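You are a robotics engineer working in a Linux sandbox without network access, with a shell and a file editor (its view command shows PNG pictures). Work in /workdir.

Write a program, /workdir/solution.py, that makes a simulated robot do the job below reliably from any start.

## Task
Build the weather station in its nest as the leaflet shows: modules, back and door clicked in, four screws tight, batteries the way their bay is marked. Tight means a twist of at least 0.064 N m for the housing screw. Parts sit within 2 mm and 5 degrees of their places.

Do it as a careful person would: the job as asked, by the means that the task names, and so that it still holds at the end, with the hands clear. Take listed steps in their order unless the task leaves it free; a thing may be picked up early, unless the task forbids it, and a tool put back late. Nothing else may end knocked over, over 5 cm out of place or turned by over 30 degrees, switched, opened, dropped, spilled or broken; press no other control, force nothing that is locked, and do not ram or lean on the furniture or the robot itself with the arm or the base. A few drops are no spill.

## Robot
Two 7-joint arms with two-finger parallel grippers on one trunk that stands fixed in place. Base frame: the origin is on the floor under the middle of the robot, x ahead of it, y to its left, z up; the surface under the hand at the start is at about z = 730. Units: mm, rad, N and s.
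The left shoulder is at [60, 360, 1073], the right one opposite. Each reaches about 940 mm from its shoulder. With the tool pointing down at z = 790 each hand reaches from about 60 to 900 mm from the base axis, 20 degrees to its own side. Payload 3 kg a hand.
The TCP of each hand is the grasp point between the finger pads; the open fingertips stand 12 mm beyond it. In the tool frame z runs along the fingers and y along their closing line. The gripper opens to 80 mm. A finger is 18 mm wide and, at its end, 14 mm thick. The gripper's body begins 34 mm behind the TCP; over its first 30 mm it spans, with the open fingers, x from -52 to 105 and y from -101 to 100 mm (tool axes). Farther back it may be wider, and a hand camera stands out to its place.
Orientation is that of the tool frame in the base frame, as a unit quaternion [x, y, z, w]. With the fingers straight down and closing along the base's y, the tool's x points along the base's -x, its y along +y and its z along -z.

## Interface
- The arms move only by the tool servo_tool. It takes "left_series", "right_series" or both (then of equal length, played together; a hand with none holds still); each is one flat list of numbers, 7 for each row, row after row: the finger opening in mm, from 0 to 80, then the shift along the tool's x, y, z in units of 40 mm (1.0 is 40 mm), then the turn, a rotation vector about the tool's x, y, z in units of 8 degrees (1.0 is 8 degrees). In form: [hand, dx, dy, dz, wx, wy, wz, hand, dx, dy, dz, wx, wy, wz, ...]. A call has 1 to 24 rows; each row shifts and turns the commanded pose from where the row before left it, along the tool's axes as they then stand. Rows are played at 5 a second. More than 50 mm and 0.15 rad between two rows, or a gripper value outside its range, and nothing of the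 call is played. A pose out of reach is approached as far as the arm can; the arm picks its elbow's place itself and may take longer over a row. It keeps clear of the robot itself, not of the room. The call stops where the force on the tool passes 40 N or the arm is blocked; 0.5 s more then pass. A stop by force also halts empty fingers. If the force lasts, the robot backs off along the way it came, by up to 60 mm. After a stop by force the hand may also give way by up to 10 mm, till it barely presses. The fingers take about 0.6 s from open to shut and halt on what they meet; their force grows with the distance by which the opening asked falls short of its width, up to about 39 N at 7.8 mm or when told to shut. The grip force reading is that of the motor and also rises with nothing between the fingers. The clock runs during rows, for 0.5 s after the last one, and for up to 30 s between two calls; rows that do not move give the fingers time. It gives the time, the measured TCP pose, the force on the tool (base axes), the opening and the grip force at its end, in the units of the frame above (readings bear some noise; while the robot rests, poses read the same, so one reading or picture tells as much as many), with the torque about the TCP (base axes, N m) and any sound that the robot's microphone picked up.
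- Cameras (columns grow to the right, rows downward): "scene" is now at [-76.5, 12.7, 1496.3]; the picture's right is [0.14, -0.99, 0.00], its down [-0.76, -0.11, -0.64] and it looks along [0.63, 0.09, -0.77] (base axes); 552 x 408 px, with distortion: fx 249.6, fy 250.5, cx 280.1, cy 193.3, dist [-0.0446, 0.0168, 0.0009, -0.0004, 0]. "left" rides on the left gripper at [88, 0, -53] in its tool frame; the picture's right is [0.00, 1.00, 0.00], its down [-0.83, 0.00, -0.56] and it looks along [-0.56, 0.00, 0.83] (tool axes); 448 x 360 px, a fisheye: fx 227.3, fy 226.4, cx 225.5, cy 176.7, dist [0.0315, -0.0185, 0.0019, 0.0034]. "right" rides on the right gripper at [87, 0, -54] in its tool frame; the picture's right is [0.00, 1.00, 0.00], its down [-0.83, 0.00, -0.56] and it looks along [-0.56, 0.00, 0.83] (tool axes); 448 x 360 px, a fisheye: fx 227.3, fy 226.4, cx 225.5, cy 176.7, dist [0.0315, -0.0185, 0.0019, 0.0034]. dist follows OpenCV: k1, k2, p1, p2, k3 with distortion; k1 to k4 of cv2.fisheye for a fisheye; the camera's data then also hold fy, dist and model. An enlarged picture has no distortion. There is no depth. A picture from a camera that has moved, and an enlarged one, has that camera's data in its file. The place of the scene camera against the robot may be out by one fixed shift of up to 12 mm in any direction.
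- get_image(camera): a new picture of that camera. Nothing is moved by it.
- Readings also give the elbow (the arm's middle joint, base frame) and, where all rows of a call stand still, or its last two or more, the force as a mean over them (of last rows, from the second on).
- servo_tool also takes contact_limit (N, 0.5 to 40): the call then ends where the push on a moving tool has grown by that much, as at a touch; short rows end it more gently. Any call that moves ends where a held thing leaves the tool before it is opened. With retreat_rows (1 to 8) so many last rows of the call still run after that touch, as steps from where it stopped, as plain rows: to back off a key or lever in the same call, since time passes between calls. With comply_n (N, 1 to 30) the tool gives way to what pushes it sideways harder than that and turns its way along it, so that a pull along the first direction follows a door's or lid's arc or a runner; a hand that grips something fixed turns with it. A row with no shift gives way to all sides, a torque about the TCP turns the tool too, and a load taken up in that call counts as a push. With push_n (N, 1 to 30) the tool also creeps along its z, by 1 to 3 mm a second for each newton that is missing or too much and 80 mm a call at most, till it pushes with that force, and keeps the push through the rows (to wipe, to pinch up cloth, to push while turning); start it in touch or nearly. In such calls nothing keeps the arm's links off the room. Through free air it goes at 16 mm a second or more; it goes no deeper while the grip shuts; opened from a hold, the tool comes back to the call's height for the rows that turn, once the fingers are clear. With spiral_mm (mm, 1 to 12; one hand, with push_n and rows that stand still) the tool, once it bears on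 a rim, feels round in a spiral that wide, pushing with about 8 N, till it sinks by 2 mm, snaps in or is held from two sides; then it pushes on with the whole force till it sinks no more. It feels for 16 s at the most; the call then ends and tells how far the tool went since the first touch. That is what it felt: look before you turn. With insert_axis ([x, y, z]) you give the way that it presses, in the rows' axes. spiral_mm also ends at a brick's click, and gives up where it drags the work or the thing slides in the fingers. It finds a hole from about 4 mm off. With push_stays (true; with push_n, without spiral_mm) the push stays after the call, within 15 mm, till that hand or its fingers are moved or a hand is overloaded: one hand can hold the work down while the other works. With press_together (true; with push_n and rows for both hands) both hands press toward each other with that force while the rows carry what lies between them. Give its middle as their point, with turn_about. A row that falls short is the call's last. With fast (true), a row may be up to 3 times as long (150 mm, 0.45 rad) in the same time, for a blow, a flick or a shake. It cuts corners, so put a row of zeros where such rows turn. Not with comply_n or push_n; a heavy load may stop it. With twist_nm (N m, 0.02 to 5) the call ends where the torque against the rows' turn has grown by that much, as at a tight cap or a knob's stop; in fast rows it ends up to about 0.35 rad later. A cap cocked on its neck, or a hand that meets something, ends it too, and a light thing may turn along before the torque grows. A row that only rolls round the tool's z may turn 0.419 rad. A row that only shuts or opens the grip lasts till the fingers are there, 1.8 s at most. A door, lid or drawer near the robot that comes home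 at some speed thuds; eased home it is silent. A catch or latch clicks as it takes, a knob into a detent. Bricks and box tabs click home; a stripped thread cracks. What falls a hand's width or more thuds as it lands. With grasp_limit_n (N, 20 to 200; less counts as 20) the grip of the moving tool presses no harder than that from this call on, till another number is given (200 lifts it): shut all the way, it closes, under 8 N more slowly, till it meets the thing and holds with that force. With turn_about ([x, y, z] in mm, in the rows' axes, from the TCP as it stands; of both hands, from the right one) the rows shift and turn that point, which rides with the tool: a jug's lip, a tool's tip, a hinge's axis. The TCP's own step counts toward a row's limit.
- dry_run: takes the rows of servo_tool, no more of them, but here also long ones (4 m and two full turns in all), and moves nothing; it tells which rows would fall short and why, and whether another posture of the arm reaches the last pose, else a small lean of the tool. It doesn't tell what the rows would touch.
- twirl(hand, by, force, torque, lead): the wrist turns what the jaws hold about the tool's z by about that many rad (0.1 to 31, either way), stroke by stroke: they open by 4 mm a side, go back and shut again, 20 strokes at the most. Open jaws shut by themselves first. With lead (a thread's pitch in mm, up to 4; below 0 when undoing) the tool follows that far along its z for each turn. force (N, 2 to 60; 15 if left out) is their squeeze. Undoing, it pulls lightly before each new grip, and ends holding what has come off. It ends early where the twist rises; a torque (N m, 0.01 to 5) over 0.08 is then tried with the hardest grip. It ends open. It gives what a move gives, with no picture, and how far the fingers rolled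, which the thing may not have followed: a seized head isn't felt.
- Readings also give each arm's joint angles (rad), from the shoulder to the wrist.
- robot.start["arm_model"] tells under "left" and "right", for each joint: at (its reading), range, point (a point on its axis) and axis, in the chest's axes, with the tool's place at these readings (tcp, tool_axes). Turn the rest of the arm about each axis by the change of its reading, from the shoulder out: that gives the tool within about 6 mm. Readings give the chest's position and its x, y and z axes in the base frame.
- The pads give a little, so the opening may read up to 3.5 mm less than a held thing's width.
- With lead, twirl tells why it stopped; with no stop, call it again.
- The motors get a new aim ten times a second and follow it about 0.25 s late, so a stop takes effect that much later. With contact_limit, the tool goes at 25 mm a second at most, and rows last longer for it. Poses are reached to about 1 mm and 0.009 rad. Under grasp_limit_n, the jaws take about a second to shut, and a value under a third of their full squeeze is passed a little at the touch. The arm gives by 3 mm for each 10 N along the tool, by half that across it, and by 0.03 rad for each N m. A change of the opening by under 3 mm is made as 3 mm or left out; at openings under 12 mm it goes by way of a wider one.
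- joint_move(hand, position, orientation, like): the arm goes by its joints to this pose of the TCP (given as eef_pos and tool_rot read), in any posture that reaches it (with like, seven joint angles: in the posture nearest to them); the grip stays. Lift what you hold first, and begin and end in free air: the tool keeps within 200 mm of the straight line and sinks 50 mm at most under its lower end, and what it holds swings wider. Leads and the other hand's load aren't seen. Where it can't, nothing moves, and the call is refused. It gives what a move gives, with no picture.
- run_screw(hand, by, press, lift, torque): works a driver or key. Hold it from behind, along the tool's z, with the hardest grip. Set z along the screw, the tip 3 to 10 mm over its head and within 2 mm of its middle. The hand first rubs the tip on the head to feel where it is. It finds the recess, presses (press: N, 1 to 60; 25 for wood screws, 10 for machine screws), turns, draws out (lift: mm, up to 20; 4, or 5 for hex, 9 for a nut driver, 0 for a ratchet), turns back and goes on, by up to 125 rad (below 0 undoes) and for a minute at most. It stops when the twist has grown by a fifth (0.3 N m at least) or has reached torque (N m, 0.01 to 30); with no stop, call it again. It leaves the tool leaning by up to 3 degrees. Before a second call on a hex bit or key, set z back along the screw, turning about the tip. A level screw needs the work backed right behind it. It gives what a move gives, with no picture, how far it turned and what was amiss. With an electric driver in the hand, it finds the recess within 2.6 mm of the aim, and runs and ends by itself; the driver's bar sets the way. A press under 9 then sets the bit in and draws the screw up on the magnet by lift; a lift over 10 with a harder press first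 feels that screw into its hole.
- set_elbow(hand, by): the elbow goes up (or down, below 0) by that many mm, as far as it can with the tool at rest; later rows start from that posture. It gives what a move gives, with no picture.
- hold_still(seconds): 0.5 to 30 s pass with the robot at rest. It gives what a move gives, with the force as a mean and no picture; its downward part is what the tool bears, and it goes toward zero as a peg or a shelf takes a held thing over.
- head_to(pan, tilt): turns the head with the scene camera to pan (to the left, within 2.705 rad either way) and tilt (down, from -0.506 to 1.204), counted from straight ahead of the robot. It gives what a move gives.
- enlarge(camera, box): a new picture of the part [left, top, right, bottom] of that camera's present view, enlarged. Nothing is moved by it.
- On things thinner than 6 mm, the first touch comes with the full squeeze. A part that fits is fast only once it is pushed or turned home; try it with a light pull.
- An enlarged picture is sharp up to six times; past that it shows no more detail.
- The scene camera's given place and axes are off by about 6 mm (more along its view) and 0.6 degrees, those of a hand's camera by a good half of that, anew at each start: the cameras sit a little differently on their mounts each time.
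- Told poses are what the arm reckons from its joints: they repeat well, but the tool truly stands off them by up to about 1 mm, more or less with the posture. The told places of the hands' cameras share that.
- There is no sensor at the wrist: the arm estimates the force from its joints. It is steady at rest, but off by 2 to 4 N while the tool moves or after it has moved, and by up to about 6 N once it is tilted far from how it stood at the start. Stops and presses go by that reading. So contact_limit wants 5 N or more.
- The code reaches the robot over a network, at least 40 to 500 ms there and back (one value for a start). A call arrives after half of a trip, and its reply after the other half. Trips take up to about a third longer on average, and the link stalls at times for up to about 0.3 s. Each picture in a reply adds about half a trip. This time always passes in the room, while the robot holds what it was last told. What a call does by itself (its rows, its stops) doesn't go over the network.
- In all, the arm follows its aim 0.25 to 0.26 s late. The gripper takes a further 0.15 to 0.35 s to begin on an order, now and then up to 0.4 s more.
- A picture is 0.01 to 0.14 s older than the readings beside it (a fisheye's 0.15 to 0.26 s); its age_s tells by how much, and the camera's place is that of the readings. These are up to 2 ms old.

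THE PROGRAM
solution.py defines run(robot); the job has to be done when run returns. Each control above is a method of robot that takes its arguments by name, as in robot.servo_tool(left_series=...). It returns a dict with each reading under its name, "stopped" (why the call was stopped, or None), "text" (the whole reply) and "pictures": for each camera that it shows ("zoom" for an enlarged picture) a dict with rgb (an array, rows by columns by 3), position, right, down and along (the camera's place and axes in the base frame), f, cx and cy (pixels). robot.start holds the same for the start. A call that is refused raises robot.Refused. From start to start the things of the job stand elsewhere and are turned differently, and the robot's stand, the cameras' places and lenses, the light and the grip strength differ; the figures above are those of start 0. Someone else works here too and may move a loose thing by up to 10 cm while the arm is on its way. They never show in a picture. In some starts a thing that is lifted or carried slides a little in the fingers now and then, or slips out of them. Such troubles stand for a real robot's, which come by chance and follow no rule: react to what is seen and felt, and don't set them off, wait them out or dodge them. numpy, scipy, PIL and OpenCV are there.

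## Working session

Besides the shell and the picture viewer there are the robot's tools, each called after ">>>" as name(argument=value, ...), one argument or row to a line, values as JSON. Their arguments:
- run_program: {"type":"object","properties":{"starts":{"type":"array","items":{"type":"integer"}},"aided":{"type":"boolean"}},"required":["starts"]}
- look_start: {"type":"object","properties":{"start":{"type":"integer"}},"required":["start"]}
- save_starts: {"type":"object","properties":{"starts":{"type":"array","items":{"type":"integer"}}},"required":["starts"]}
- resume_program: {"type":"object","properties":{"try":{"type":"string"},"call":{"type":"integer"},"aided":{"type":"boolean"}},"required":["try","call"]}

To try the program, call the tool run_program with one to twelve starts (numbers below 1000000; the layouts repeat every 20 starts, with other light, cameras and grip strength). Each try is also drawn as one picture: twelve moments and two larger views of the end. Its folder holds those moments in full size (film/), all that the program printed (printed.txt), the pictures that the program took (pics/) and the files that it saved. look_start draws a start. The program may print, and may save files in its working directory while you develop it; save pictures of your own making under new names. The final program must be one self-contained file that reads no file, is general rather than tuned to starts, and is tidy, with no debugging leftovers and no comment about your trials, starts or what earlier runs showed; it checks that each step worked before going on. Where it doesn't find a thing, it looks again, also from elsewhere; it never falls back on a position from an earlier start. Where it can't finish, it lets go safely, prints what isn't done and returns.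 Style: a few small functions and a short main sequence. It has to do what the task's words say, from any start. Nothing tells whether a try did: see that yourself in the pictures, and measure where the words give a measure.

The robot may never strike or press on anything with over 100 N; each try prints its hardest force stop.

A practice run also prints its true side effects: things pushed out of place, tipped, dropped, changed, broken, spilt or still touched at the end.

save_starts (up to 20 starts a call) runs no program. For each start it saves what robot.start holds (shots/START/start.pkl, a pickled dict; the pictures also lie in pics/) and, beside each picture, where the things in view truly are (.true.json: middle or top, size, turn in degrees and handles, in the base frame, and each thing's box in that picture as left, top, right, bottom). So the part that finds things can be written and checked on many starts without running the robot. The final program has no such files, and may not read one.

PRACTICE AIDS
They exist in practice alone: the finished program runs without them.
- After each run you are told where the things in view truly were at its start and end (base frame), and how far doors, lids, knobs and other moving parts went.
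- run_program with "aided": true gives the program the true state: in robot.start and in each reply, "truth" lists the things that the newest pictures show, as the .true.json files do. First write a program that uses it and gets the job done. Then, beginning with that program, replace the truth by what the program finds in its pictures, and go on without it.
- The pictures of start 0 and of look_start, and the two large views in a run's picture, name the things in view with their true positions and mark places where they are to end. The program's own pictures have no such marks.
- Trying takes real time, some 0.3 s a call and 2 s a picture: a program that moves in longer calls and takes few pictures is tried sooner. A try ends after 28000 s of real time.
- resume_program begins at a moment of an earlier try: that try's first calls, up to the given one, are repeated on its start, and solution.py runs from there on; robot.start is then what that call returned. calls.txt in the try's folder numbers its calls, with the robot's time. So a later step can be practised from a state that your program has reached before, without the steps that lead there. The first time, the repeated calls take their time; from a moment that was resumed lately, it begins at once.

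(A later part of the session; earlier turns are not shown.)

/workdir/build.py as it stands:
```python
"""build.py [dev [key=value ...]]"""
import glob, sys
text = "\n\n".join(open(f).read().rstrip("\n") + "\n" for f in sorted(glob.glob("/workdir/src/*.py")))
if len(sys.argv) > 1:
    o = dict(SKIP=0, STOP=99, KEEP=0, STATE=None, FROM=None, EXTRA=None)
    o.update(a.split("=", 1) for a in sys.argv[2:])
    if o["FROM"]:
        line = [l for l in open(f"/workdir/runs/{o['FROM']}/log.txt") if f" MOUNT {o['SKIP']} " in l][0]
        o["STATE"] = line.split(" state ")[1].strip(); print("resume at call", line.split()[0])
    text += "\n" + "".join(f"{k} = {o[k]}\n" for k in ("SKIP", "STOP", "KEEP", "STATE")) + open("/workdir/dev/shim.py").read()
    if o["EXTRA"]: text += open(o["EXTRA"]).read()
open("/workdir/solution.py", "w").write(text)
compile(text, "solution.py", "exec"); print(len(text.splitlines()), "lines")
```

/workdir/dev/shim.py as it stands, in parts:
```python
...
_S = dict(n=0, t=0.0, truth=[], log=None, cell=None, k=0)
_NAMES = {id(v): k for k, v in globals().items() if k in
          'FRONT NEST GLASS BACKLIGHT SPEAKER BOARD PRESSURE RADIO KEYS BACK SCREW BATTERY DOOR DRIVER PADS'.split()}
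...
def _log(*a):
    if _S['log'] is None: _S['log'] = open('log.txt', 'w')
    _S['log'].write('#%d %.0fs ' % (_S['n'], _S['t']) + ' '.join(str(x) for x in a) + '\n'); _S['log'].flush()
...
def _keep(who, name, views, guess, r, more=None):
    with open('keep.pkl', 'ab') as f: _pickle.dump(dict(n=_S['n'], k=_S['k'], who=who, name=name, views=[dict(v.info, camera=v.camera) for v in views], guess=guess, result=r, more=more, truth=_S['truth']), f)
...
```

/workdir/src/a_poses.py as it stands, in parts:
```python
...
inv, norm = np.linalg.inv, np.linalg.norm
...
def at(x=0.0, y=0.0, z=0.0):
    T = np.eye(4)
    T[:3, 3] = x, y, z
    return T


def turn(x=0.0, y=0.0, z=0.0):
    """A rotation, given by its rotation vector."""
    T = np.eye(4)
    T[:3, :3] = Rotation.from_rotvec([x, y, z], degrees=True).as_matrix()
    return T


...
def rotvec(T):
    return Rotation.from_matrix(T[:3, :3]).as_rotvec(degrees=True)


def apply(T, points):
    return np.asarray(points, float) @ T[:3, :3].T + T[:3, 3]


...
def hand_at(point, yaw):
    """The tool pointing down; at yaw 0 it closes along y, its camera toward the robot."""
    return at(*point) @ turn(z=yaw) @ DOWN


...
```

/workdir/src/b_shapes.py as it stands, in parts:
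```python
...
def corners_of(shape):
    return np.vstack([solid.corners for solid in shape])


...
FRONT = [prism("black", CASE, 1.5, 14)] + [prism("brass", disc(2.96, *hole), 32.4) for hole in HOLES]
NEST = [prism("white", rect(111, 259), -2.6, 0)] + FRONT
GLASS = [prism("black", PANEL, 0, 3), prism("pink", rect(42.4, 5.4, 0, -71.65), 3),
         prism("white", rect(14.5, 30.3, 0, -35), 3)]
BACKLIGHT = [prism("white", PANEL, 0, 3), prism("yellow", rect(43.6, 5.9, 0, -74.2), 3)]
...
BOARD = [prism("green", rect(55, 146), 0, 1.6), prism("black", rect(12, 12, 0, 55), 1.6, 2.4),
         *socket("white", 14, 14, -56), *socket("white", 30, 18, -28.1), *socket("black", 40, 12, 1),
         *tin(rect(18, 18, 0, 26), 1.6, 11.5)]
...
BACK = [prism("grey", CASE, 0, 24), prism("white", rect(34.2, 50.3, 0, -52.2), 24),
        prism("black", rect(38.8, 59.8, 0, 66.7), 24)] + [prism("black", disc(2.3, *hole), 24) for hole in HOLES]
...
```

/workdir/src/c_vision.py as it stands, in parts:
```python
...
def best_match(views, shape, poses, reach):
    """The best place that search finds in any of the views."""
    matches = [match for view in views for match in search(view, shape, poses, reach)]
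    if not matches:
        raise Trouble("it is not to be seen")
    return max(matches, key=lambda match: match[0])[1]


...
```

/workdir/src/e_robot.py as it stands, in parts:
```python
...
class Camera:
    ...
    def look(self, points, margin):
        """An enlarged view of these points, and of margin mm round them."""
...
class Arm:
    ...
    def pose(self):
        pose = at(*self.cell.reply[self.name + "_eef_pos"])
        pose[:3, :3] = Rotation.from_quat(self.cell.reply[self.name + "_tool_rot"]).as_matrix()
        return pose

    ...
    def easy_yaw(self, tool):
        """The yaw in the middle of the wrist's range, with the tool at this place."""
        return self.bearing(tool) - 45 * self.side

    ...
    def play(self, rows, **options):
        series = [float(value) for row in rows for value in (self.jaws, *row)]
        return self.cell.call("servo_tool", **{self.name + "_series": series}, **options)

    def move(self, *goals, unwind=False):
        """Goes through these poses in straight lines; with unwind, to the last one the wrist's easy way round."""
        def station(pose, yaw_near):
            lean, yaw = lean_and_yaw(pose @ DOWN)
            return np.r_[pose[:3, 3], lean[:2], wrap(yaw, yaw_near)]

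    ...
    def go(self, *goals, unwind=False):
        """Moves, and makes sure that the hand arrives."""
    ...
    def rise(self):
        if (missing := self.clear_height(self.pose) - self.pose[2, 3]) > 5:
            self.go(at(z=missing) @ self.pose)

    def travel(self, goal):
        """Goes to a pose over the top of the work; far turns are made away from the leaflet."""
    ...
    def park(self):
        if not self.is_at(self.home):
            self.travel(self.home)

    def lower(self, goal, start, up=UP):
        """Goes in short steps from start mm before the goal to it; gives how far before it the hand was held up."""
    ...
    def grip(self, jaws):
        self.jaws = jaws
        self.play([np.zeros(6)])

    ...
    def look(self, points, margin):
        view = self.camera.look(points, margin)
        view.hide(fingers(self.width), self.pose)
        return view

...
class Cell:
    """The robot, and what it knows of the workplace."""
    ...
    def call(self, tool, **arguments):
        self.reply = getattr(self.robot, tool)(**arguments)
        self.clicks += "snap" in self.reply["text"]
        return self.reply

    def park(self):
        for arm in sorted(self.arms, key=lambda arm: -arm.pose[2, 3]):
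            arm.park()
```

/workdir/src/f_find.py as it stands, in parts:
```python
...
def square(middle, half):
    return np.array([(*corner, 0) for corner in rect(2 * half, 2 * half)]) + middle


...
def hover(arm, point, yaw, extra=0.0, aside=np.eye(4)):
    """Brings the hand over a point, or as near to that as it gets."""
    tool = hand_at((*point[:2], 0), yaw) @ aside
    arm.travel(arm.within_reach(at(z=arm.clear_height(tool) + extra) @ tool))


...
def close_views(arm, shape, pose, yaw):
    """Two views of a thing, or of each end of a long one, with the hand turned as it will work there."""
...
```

View /workdir/dev/m.png

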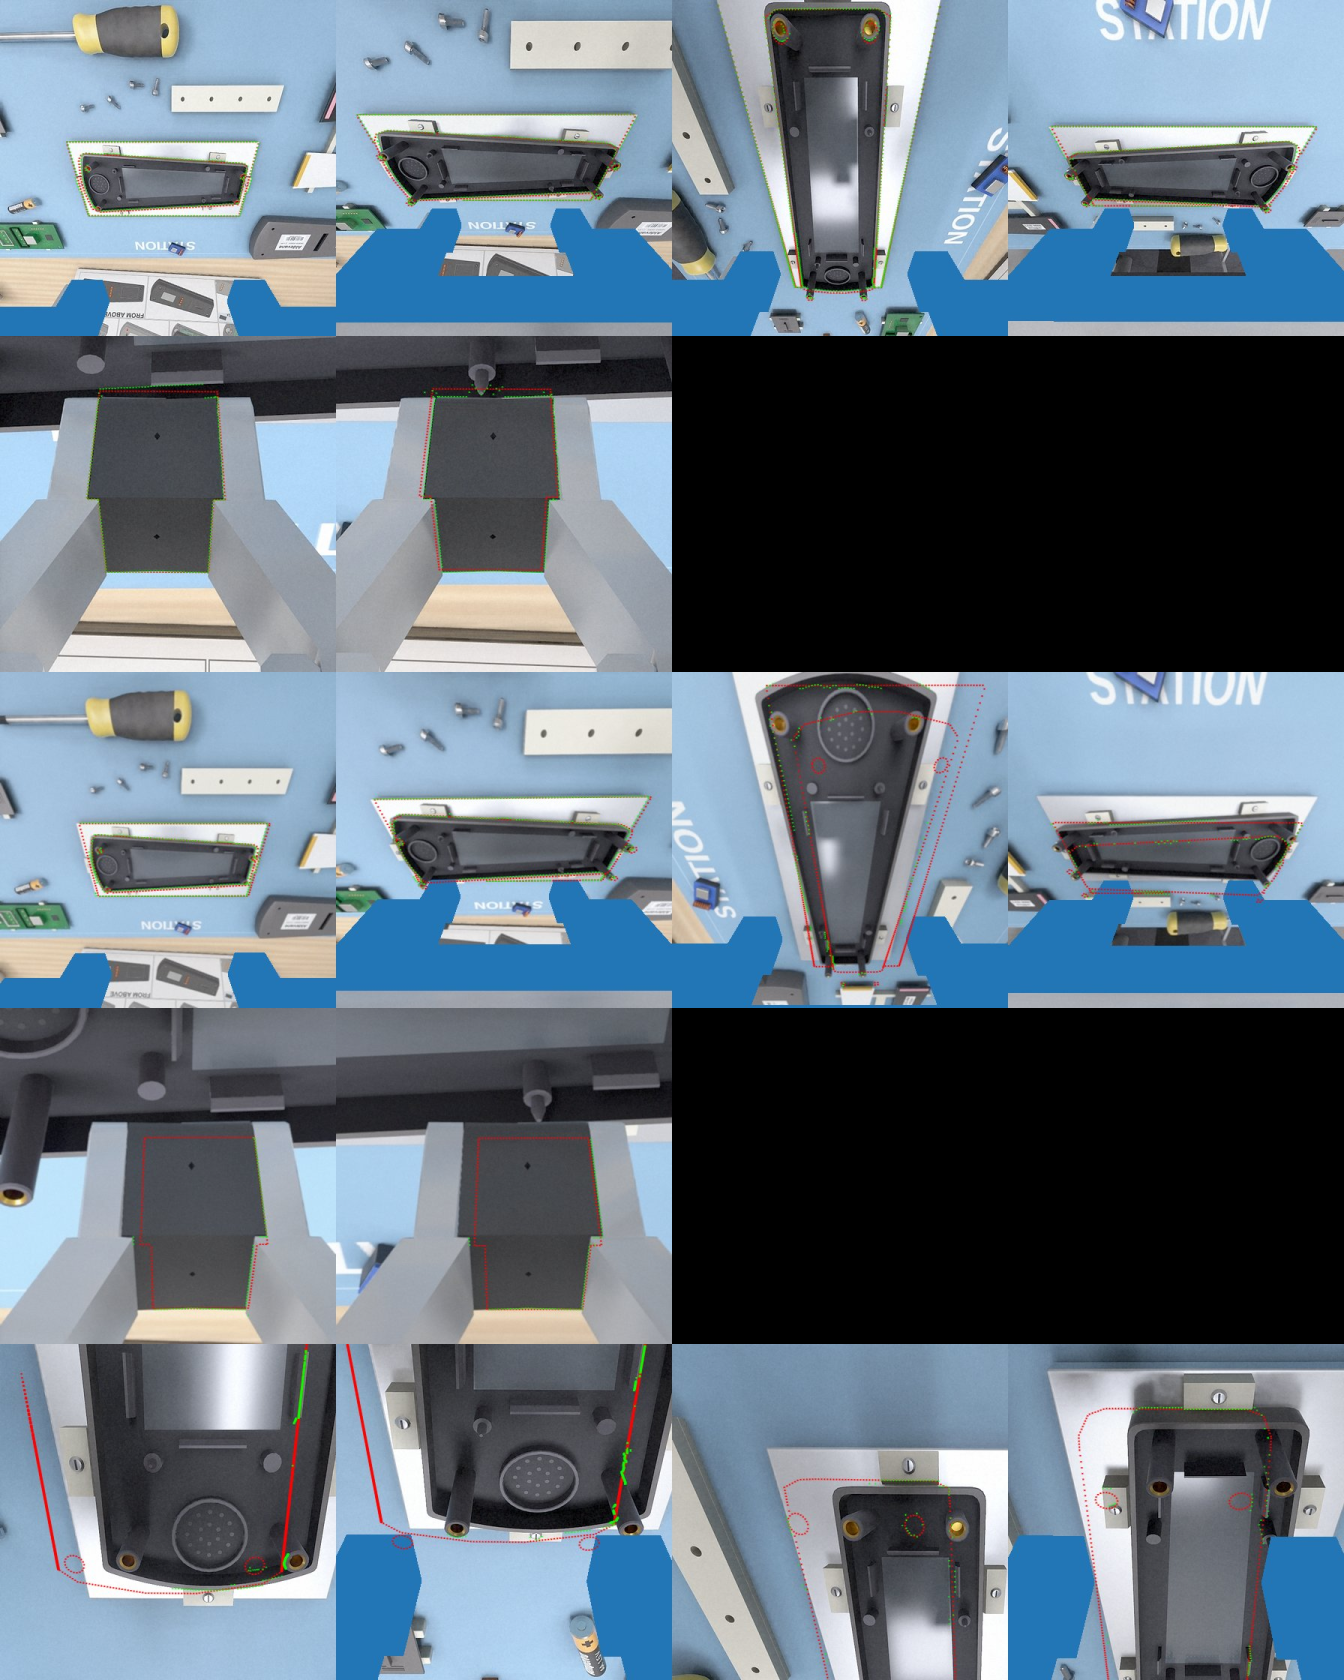

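```bash
cd /workdir; cat > dev/x1.py <<'EOF'
def _run(robot):
    cell = Cell(robot); cell.park()
    view = cell.head.look(square(cell.station[:3, 3], 330), 0)
    cell.station = best_match([view], NEST, [cell.station @ turn(z=yaw) for yaw in range(-40, 41, 4)], 220)
    _keep('scene', 'NEST', [view], cell.station, None)
    g = [t for t in _S['truth'] if 'glass' in t['name'] and 'rest' not in t['name']][0]['centre']
    cell.station = st = at(g[0] + 102, g[1] - 275, 745)
    for arm in cell.arms:
        arm.grip(60)
        hover(arm, st[:3, 3], 0, 130)
        views = [arm.look(apply(st, corners_of(NEST)), 50)]
        for yaw in (0, -90, -180):
            views += close_views(arm, FRONT, st, yaw * arm.side)
        arm.grip(0); pads = []
        for y in (-60, 60):
            hover(arm, apply(st, (30, y, 0)), 0)
            pads.append(arm.camera.look(apply(arm.pose, (0, 0, 2)), 24))
        T = hand_at(apply(st, (-48, 40, 12)), 0)
        arm.travel(at(z=50) @ T); arm.go(at(z=22) @ T); E = []
        for h in (18.5, 15, 11.5, 8, 4.5):
            arm.move(at(z=h) @ T); e = (arm.pose - at(z=h) @ T)[:3, 3]
            cell.call('hold_still', seconds=1); E.append('%s>%s' % (e, (arm.pose - at(z=h) @ T)[:3, 3]))
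        _log('steps', *E)
        arm.lower(at(z=-4) @ T, 8); z1 = arm.pose[2, 3]
        arm.play([np.zeros(6)] * 5, push_n=8); z2 = arm.pose[2, 3]; _log('touch', z1, z2)
        arm.rise()
        _keep('cal', 'FRONT', views + pads, st, None, (z1, z2))
        arm.grip(60)
        for name, shape in (('display glass', GLASS), ('backlight panel', BACKLIGHT), ('station back housing', BACK)) if arm.side > 0 else (('main board', BOARD),):
            c = apply(st, dict(d=(-102, 275, 1), b=(-18, 275, 1), s=(100, 280, -7), m=(100, -270, 1))[name[0]])
            _keep('part', _NAMES[id(shape)], close_views(arm, shape, at(*c), -90 * arm.side), at(*c), None)
    for arm in cell.arms:
        for off in (150, 175, 185, -150, -175, -185):
            T = hand_at(apply(st, (-150, -60, 100)), 0); T = hand_at(T[:3, 3], arm.easy_yaw(T) + off)
            try:
                arm.travel(T); _log('twist', arm.name, off, 'ok', rotvec(inv(T) @ arm.pose), cell.reply[arm.name + '_elbow'], cell.reply[arm.name + '_joint angles'])
            except Trouble as e: _log('twist', arm.name, off, e, rotvec(inv(T) @ arm.pose), (arm.pose - T)[:3, 3], cell.reply[arm.name + '_joint angles'])
            if off == 185: arm.travel(hand_at(T[:3, 3], arm.easy_yaw(T) + 60)); arm.travel(hand_at(T[:3, 3], arm.easy_yaw(T) - 60))
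EOF
python3 build.py dev KEEP=1 EXTRA=dev/x1.py
```

```text
1329 lines
```

>>> run_program(
  starts=[0,4,6,8,13,21],
  aided=true,
)

```text
start 0: the program ran to its end; ended at 269 s after 165 calls; force stops 0; side effects: none; picture: runs/045_start0/film.png
truly, at the start (base frame, mm): display glass middle [466.0, 350.0, 747.0], turned -90.0 degrees; backlight panel middle [550.0, 350.0, 747.0], turned -90.0 degrees; speaker middle [563.0, -278.0, 745.0], turned -109.0 degrees; main board middle [668.0, -195.0, 752.0], turned -90.0 degrees; key block middle [606.0, -220.0, 749.0], turned 24.0 degrees; radio module middle [673.0, -63.0, 745.0], turned -158.0 degrees; pressure module middle [626.0, -79.0, 744.0], turned 35.0 degrees; station back housing middle [668.0, 355.0, 750.0], turned -90.0 degrees; housing screw middle [461.0, -21.0, 741.0], turned 53.0 degrees; housing screw middle [472.0, 28.0, 741.0], turned 149.0 degrees; housing screw middle [484.0, -34.0, 741.0], turned 178.0 degrees; battery door middle [483.0, -160.0, 749.0], turned -90.0 degrees; black and copper battery middle [477.0, -90.0, 745.0], turned 123.0 degrees; black and copper battery middle [619.0, -320.0, 745.0], turned 78.0 degrees; screw rack middle [468.0, 150.0, 743.0], turned 0.0 degrees; glass rest middle [508.0, 350.0, 742.0], turned -90.0 degrees
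truly, at the end (base frame, mm): display glass middle [466.0, 350.0, 747.0], turned -90.0 degrees; backlight panel middle [550.0, 350.0, 747.0], turned -90.0 degrees; speaker middle [563.0, -278.0, 745.0], turned -109.0 degrees; main board middle [668.0, -195.0, 752.0], turned -90.0 degrees; key block middle [606.0, -220.0, 749.0], turned 24.0 degrees; radio module middle [673.0, -63.0, 745.0], turned -158.0 degrees; pressure module middle [626.0, -79.0, 744.0], turned 34.0 degrees; station back housing middle [668.0, 355.0, 750.0], turned -90.0 degrees; housing screw middle [461.0, -20.0, 741.0], turned 108.0 degrees; housing screw middle [471.0, 28.0, 741.0], turned -156.0 degrees; housing screw middle [484.0, -35.0, 741.0], turned -127.0 degrees; battery door middle [483.0, -160.0, 749.0], turned -90.0 degrees; black and copper battery middle [477.0, -90.0, 745.0], turned 123.0 degrees; black and copper battery middle [619.0, -320.0, 745.0], turned 78.0 degrees; cross screwdriver middle [418.0, -10.0, 753.0], turned -90.0 degrees; screw rack middle [468.0, 150.0, 743.0], turned 0.0 degrees
#165 k0 real 192 s, cpu 1 s, sim 269 s

start 4: the program ran to its end; ended at 275 s after 162 calls; force stops 0; side effects: none; picture: runs/045_start4/film.png
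truly, at the start (base frame, mm): display glass middle [566.0, 250.0, 747.0], turned -90.0 degrees; backlight panel middle [650.0, 250.0, 747.0], turned -90.0 degrees; speaker middle [673.0, -385.0, 745.0], turned -90.0 degrees; main board middle [768.0, -295.0, 752.0], turned -90.0 degrees; key block middle [644.0, -337.0, 749.0], turned -179.0 degrees; radio module middle [799.0, -1.0, 745.0], turned -24.0 degrees; pressure module middle [781.0, -404.0, 744.0], turned 37.0 degrees; station back housing middle [768.0, 255.0, 750.0], turned -90.0 degrees; battery door middle [583.0, -260.0, 749.0], turned -90.0 degrees; black and copper battery middle [706.0, -259.0, 745.0], turned 107.0 degrees; black and copper battery middle [584.0, -423.0, 745.0], turned 148.0 degrees; cover rest middle [583.0, -260.0, 742.0], turned -90.0 degrees; battery cradle middle [573.0, -365.0, 742.0], turned -90.0 degrees; cross screwdriver middle [518.0, -110.0, 753.0], turned -90.0 degrees; screw rack middle [568.0, 50.0, 743.0], turned 0.0 degrees; glass rest middle [608.0, 250.0, 742.0], turned -90.0 degrees
truly, at the end (base frame, mm): display glass middle [566.0, 250.0, 747.0], turned -90.0 degrees; backlight panel middle [650.0, 250.0, 747.0], turned -90.0 degrees; speaker middle [673.0, -385.0, 745.0], turned -90.0 degrees; main board middle [768.0, -295.0, 752.0], turned -90.0 degrees; key block middle [644.0, -337.0, 749.0], turned -179.0 degrees; radio module middle [799.0, -1.0, 745.0], turned -24.0 degrees; pressure module middle [781.0, -404.0, 744.0], turned 37.0 degrees; station back housing middle [768.0, 255.0, 750.0], turned -90.0 degrees; housing screw middle [575.0, -119.0, 741.0], turned 160.0 degrees; housing screw middle [556.0, -32.0, 741.0], turned -139.0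 degrees; housing screw middle [571.0, -85.0, 741.0], turned 108.0 degrees; housing screw middle [554.0, -55.0, 741.0], turned 147.0 degrees; battery door middle [583.0, -260.0, 749.0], turned -90.0 degrees; black and copper battery middle [706.0, -259.0, 745.0], turned 107.0 degrees; black and copper battery middle [584.0, -423.0, 745.0], turned 148.0 degrees; cross screwdriver middle [518.0, -110.0, 753.0], turned -90.0 degrees
#162 k0 real 186 s, cpu 1 s, sim 275 s

start 6: the program ran to its end; ended at 240 s after 162 calls; force stops 0; side effects: none; picture: runs/045_start6/film.png
truly, at the start (base frame, mm): display glass middle [516.0, 250.0, 747.0], turned -90.0 degrees; backlight panel middle [600.0, 250.0, 747.0], turned -90.0 degrees; speaker middle [646.0, -362.0, 745.0], turned 107.0 degrees; main board middle [718.0, -295.0, 752.0], turned -90.0 degrees; key block middle [602.0, -357.0, 749.0], turned -32.0 degrees; radio module middle [785.0, -270.0, 743.0], turned 140.0 degrees; pressure module middle [430.0, -394.0, 744.0], turned 147.0 degrees; station back housing middle [718.0, 255.0, 750.0], turned -90.0 degrees; housing screw middle [518.0, 101.0, 750.0], turned -90.0 degrees; housing screw middle [509.0, -146.0, 741.0], turned 136.0 degrees; housing screw middle [535.0, -136.0, 741.0], turned -154.0 degrees; housing screw middle [507.0, -70.0, 741.0], turned -119.0 degrees; battery door middle [533.0, -260.0, 749.0], turned -90.0 degrees; black and copper battery middle [734.0, -152.0, 745.0], turned -158.0 degrees; black and copper battery middle [577.0, -465.0, 737.0], turned 128.0 degrees; cover rest middle [533.0, -260.0, 742.0], turned -90.0 degrees
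truly, at the end (base frame, mm): display glass middle [516.0, 250.0, 747.0], turned -90.0 degrees; backlight panel middle [600.0, 250.0, 747.0], turned -90.0 degrees; speaker middle [646.0, -362.0, 745.0], turned 107.0 degrees; main board middle [718.0, -295.0, 752.0], turned -90.0 degrees; key block middle [602.0, -357.0, 749.0], turned -32.0 degrees; radio module middle [785.0, -270.0, 743.0], turned 140.0 degrees; pressure module middle [430.0, -394.0, 744.0], turned 147.0 degrees; station back housing middle [718.0, 255.0, 750.0], turned -90.0 degrees; housing screw middle [518.0, 101.0, 750.0], turned -90.0 degrees; housing screw middle [509.0, -146.0, 741.0], turned 136.0 degrees; housing screw middle [535.0, -136.0, 741.0], turned -154.0 degrees; housing screw middle [507.0, -70.0, 741.0], turned -119.0 degrees; battery door middle [533.0, -260.0, 749.0], turned -90.0 degrees; black and copper battery middle [734.0, -152.0, 745.0], turned -158.0 degrees; black and copper battery middle [577.0, -465.0, 737.0], turned 128.0 degrees; cross screwdriver middle [468.0, -110.0, 753.0], turned -90.0 degrees
#162 k0 real 171 s, cpu 1 s, sim 240 s

start 8: the program ran to its end; ended at 254 s after 165 calls; force stops 0; side effects: none; picture: runs/045_start8/film.png
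truly, at the start (base frame, mm): display glass middle [566.0, 200.0, 747.0], turned -90.0 degrees; backlight panel middle [650.0, 200.0, 747.0], turned -90.0 degrees; speaker middle [702.0, -443.0, 745.0], turned -71.0 degrees; main board middle [768.0, -345.0, 752.0], turned -90.0 degrees; key block middle [644.0, -380.0, 749.0], turned -76.0 degrees; radio module middle [799.0, -105.0, 745.0], turned 54.0 degrees; pressure module middle [506.0, -499.0, 737.0], turned 100.0 degrees; station back housing middle [768.0, 205.0, 750.0], turned -90.0 degrees; battery door middle [583.0, -310.0, 749.0], turned -90.0 degrees; black and copper battery middle [509.0, -356.0, 745.0], turned -130.0 degrees; black and copper battery middle [711.0, -389.0, 745.0], turned -88.0 degrees; screw rack middle [568.0, 0.0, 743.0], turned 0.0 degrees; battery cradle middle [573.0, -415.0, 742.0], turned -90.0 degrees; glass rest middle [608.0, 200.0, 742.0], turned -90.0 degrees; cover rest middle [583.0, -310.0, 742.0], turned -90.0 degrees; cross screwdriver middle [518.0, -160.0, 753.0], turned -90.0 degrees
truly, at the end (base frame, mm): display glass middle [566.0, 200.0, 747.0], turned -90.0 degrees; backlight panel middle [650.0, 200.0, 747.0], turned -90.0 degrees; speaker middle [702.0, -443.0, 745.0], turned -71.0 degrees; main board middle [768.0, -345.0, 752.0], turned -90.0 degrees; key block middle [644.0, -380.0, 749.0], turned -76.0 degrees; radio module middle [799.0, -105.0, 745.0], turned 54.0 degrees; pressure module middle [506.0, -499.0, 737.0], turned 100.0 degrees; station back housing middle [768.0, 205.0, 750.0], turned -90.0 degrees; housing screw middle [582.0, -95.0, 741.0], turned -90.0 degrees; housing screw middle [568.0, -17.0, 750.0], turned -90.0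 degrees; housing screw middle [568.0, -51.0, 750.0], turned -90.0 degrees; battery door middle [583.0, -310.0, 749.0], turned -90.0 degrees; black and copper battery middle [509.0, -356.0, 745.0], turned -130.0 degrees; black and copper battery middle [711.0, -389.0, 745.0], turned -88.0 degrees; cross screwdriver middle [518.0, -160.0, 753.0], turned -90.0 degrees; screw rack middle [568.0, 0.0, 743.0], turned 0.0 degrees
#165 k0 real 172 s, cpu 1 s, sim 254 s

start 13: the program ran to its end; ended at 244 s after 165 calls; force stops 0; side effects: none; picture: runs/045_start13/film.png
truly, at the start (base frame, mm): display glass middle [466.0, 400.0, 747.0], turned -90.0 degrees; backlight panel middle [550.0, 400.0, 747.0], turned -90.0 degrees; speaker middle [564.0, -251.0, 745.0], turned 79.0 degrees; main board middle [668.0, -145.0, 752.0], turned -90.0 degrees; key block middle [547.0, -175.0, 749.0], turned 135.0 degrees; radio module middle [519.0, -298.0, 742.0], turned 132.0 degrees; pressure module middle [396.0, -207.0, 744.0], turned 173.0 degrees; station back housing middle [668.0, 405.0, 750.0], turned -90.0 degrees; housing screw middle [468.0, 251.0, 750.0], turned -90.0 degrees; housing screw middle [484.0, 103.0, 741.0], turned -123.0 degrees; housing screw middle [477.0, 59.0, 741.0], turned -79.0 degrees; housing screw middle [468.0, 149.0, 750.0], turned -90.0 degrees; battery door middle [483.0, -110.0, 749.0], turned -90.0 degrees; black and copper battery middle [415.0, -147.0, 745.0], turned 102.0 degrees; black and copper battery middle [594.0, -126.0, 745.0], turned 161.0 degrees; cover rest middle [483.0, -110.0, 742.0], turned -90.0 degrees
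truly, at the end (base frame, mm): display glass middle [466.0, 400.0, 747.0], turned -90.0 degrees; backlight panel middle [550.0, 400.0, 747.0], turned -90.0 degrees; speaker middle [564.0, -251.0, 745.0], turned 79.0 degrees; main board middle [668.0, -145.0, 752.0], turned -90.0 degrees; key block middle [547.0, -175.0, 749.0], turned 134.0 degrees; radio module middle [519.0, -298.0, 742.0], turned 132.0 degrees; pressure module middle [396.0, -207.0, 744.0], turned 172.0 degrees; station back housing middle [668.0, 405.0, 750.0], turned -90.0 degrees; housing screw middle [484.0, 103.0, 741.0], turned -123.0 degrees; housing screw middle [477.0, 59.0, 741.0], turned -79.0 degrees; housing screw middle [468.0, 149.0, 750.0], turned -90.0 degrees; battery door middle [483.0, -110.0, 749.0], turned -90.0 degrees; black and copper battery middle [415.0, -147.0, 745.0], turned 102.0 degrees; black and copper battery middle [594.0, -126.0, 745.0], turned 161.0 degrees; cross screwdriver middle [418.0, 40.0, 753.0], turned -90.0 degrees; screw rack middle [468.0, 200.0, 743.0], turned 0.0 degrees
#165 k0 real 170 s, cpu 1 s, sim 244 s

start 21: the program ran to its end; ended at 268 s after 162 calls; force stops 0; side effects: none; picture: runs/045_start21/film.png
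truly, at the start (base frame, mm): display glass middle [516.0, 350.0, 747.0], turned -90.0 degrees; backlight panel middle [600.0, 350.0, 747.0], turned -90.0 degrees; speaker middle [590.0, -265.0, 745.0], turned 125.0 degrees; main board middle [718.0, -195.0, 752.0], turned -90.0 degrees; key block middle [623.0, -225.0, 749.0], turned -90.0 degrees; radio module middle [516.0, -68.0, 745.0], turned 117.0 degrees; pressure module middle [794.0, -195.0, 737.0], turned 163.0 degrees; station back housing middle [718.0, 355.0, 750.0], turned -90.0 degrees; housing screw middle [518.0, 201.0, 750.0], turned -90.0 degrees; housing screw middle [518.0, 167.0, 750.0], turned -90.0 degrees; housing screw middle [533.0, -6.0, 741.0], turned -132.0 degrees; housing screw middle [545.0, 82.0, 741.0], turned 90.0 degrees; battery door middle [533.0, -160.0, 749.0], turned -90.0 degrees; black and copper battery middle [603.0, -329.0, 745.0], turned 155.0 degrees; black and copper battery middle [725.0, -62.0, 745.0], turned 65.0 degrees; battery cradle middle [523.0, -265.0, 742.0], turned -90.0 degrees
truly, at the end (base frame, mm): display glass middle [516.0, 350.0, 747.0], turned -90.0 degrees; backlight panel middle [600.0, 350.0, 747.0], turned -90.0 degrees; speaker middle [590.0, -265.0, 745.0], turned 125.0 degrees; main board middle [718.0, -195.0, 752.0], turned -90.0 degrees; key block middle [623.0, -225.0, 749.0], turned -90.0 degrees; radio module middle [516.0, -68.0, 745.0], turned 117.0 degrees; pressure module middle [794.0, -195.0, 737.0], turned 163.0 degrees; station back housing middle [718.0, 355.0, 750.0], turned -90.0 degrees; housing screw middle [518.0, 167.0, 750.0], turned -90.0 degrees; housing screw middle [533.0, -6.0, 741.0], turned -132.0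 degrees; housing screw middle [545.0, 82.0, 741.0], turned 90.0 degrees; battery door middle [533.0, -160.0, 749.0], turned -90.0 degrees; black and copper battery middle [603.0, -329.0, 745.0], turned 155.0 degrees; black and copper battery middle [725.0, -62.0, 745.0], turned 65.0 degrees; cross screwdriver middle [468.0, -10.0, 753.0], turned -90.0 degrees; screw rack middle [518.0, 150.0, 743.0], turned 0.0 degrees
#162 k0 real 186 s, cpu 1 s, sim 268 s
```

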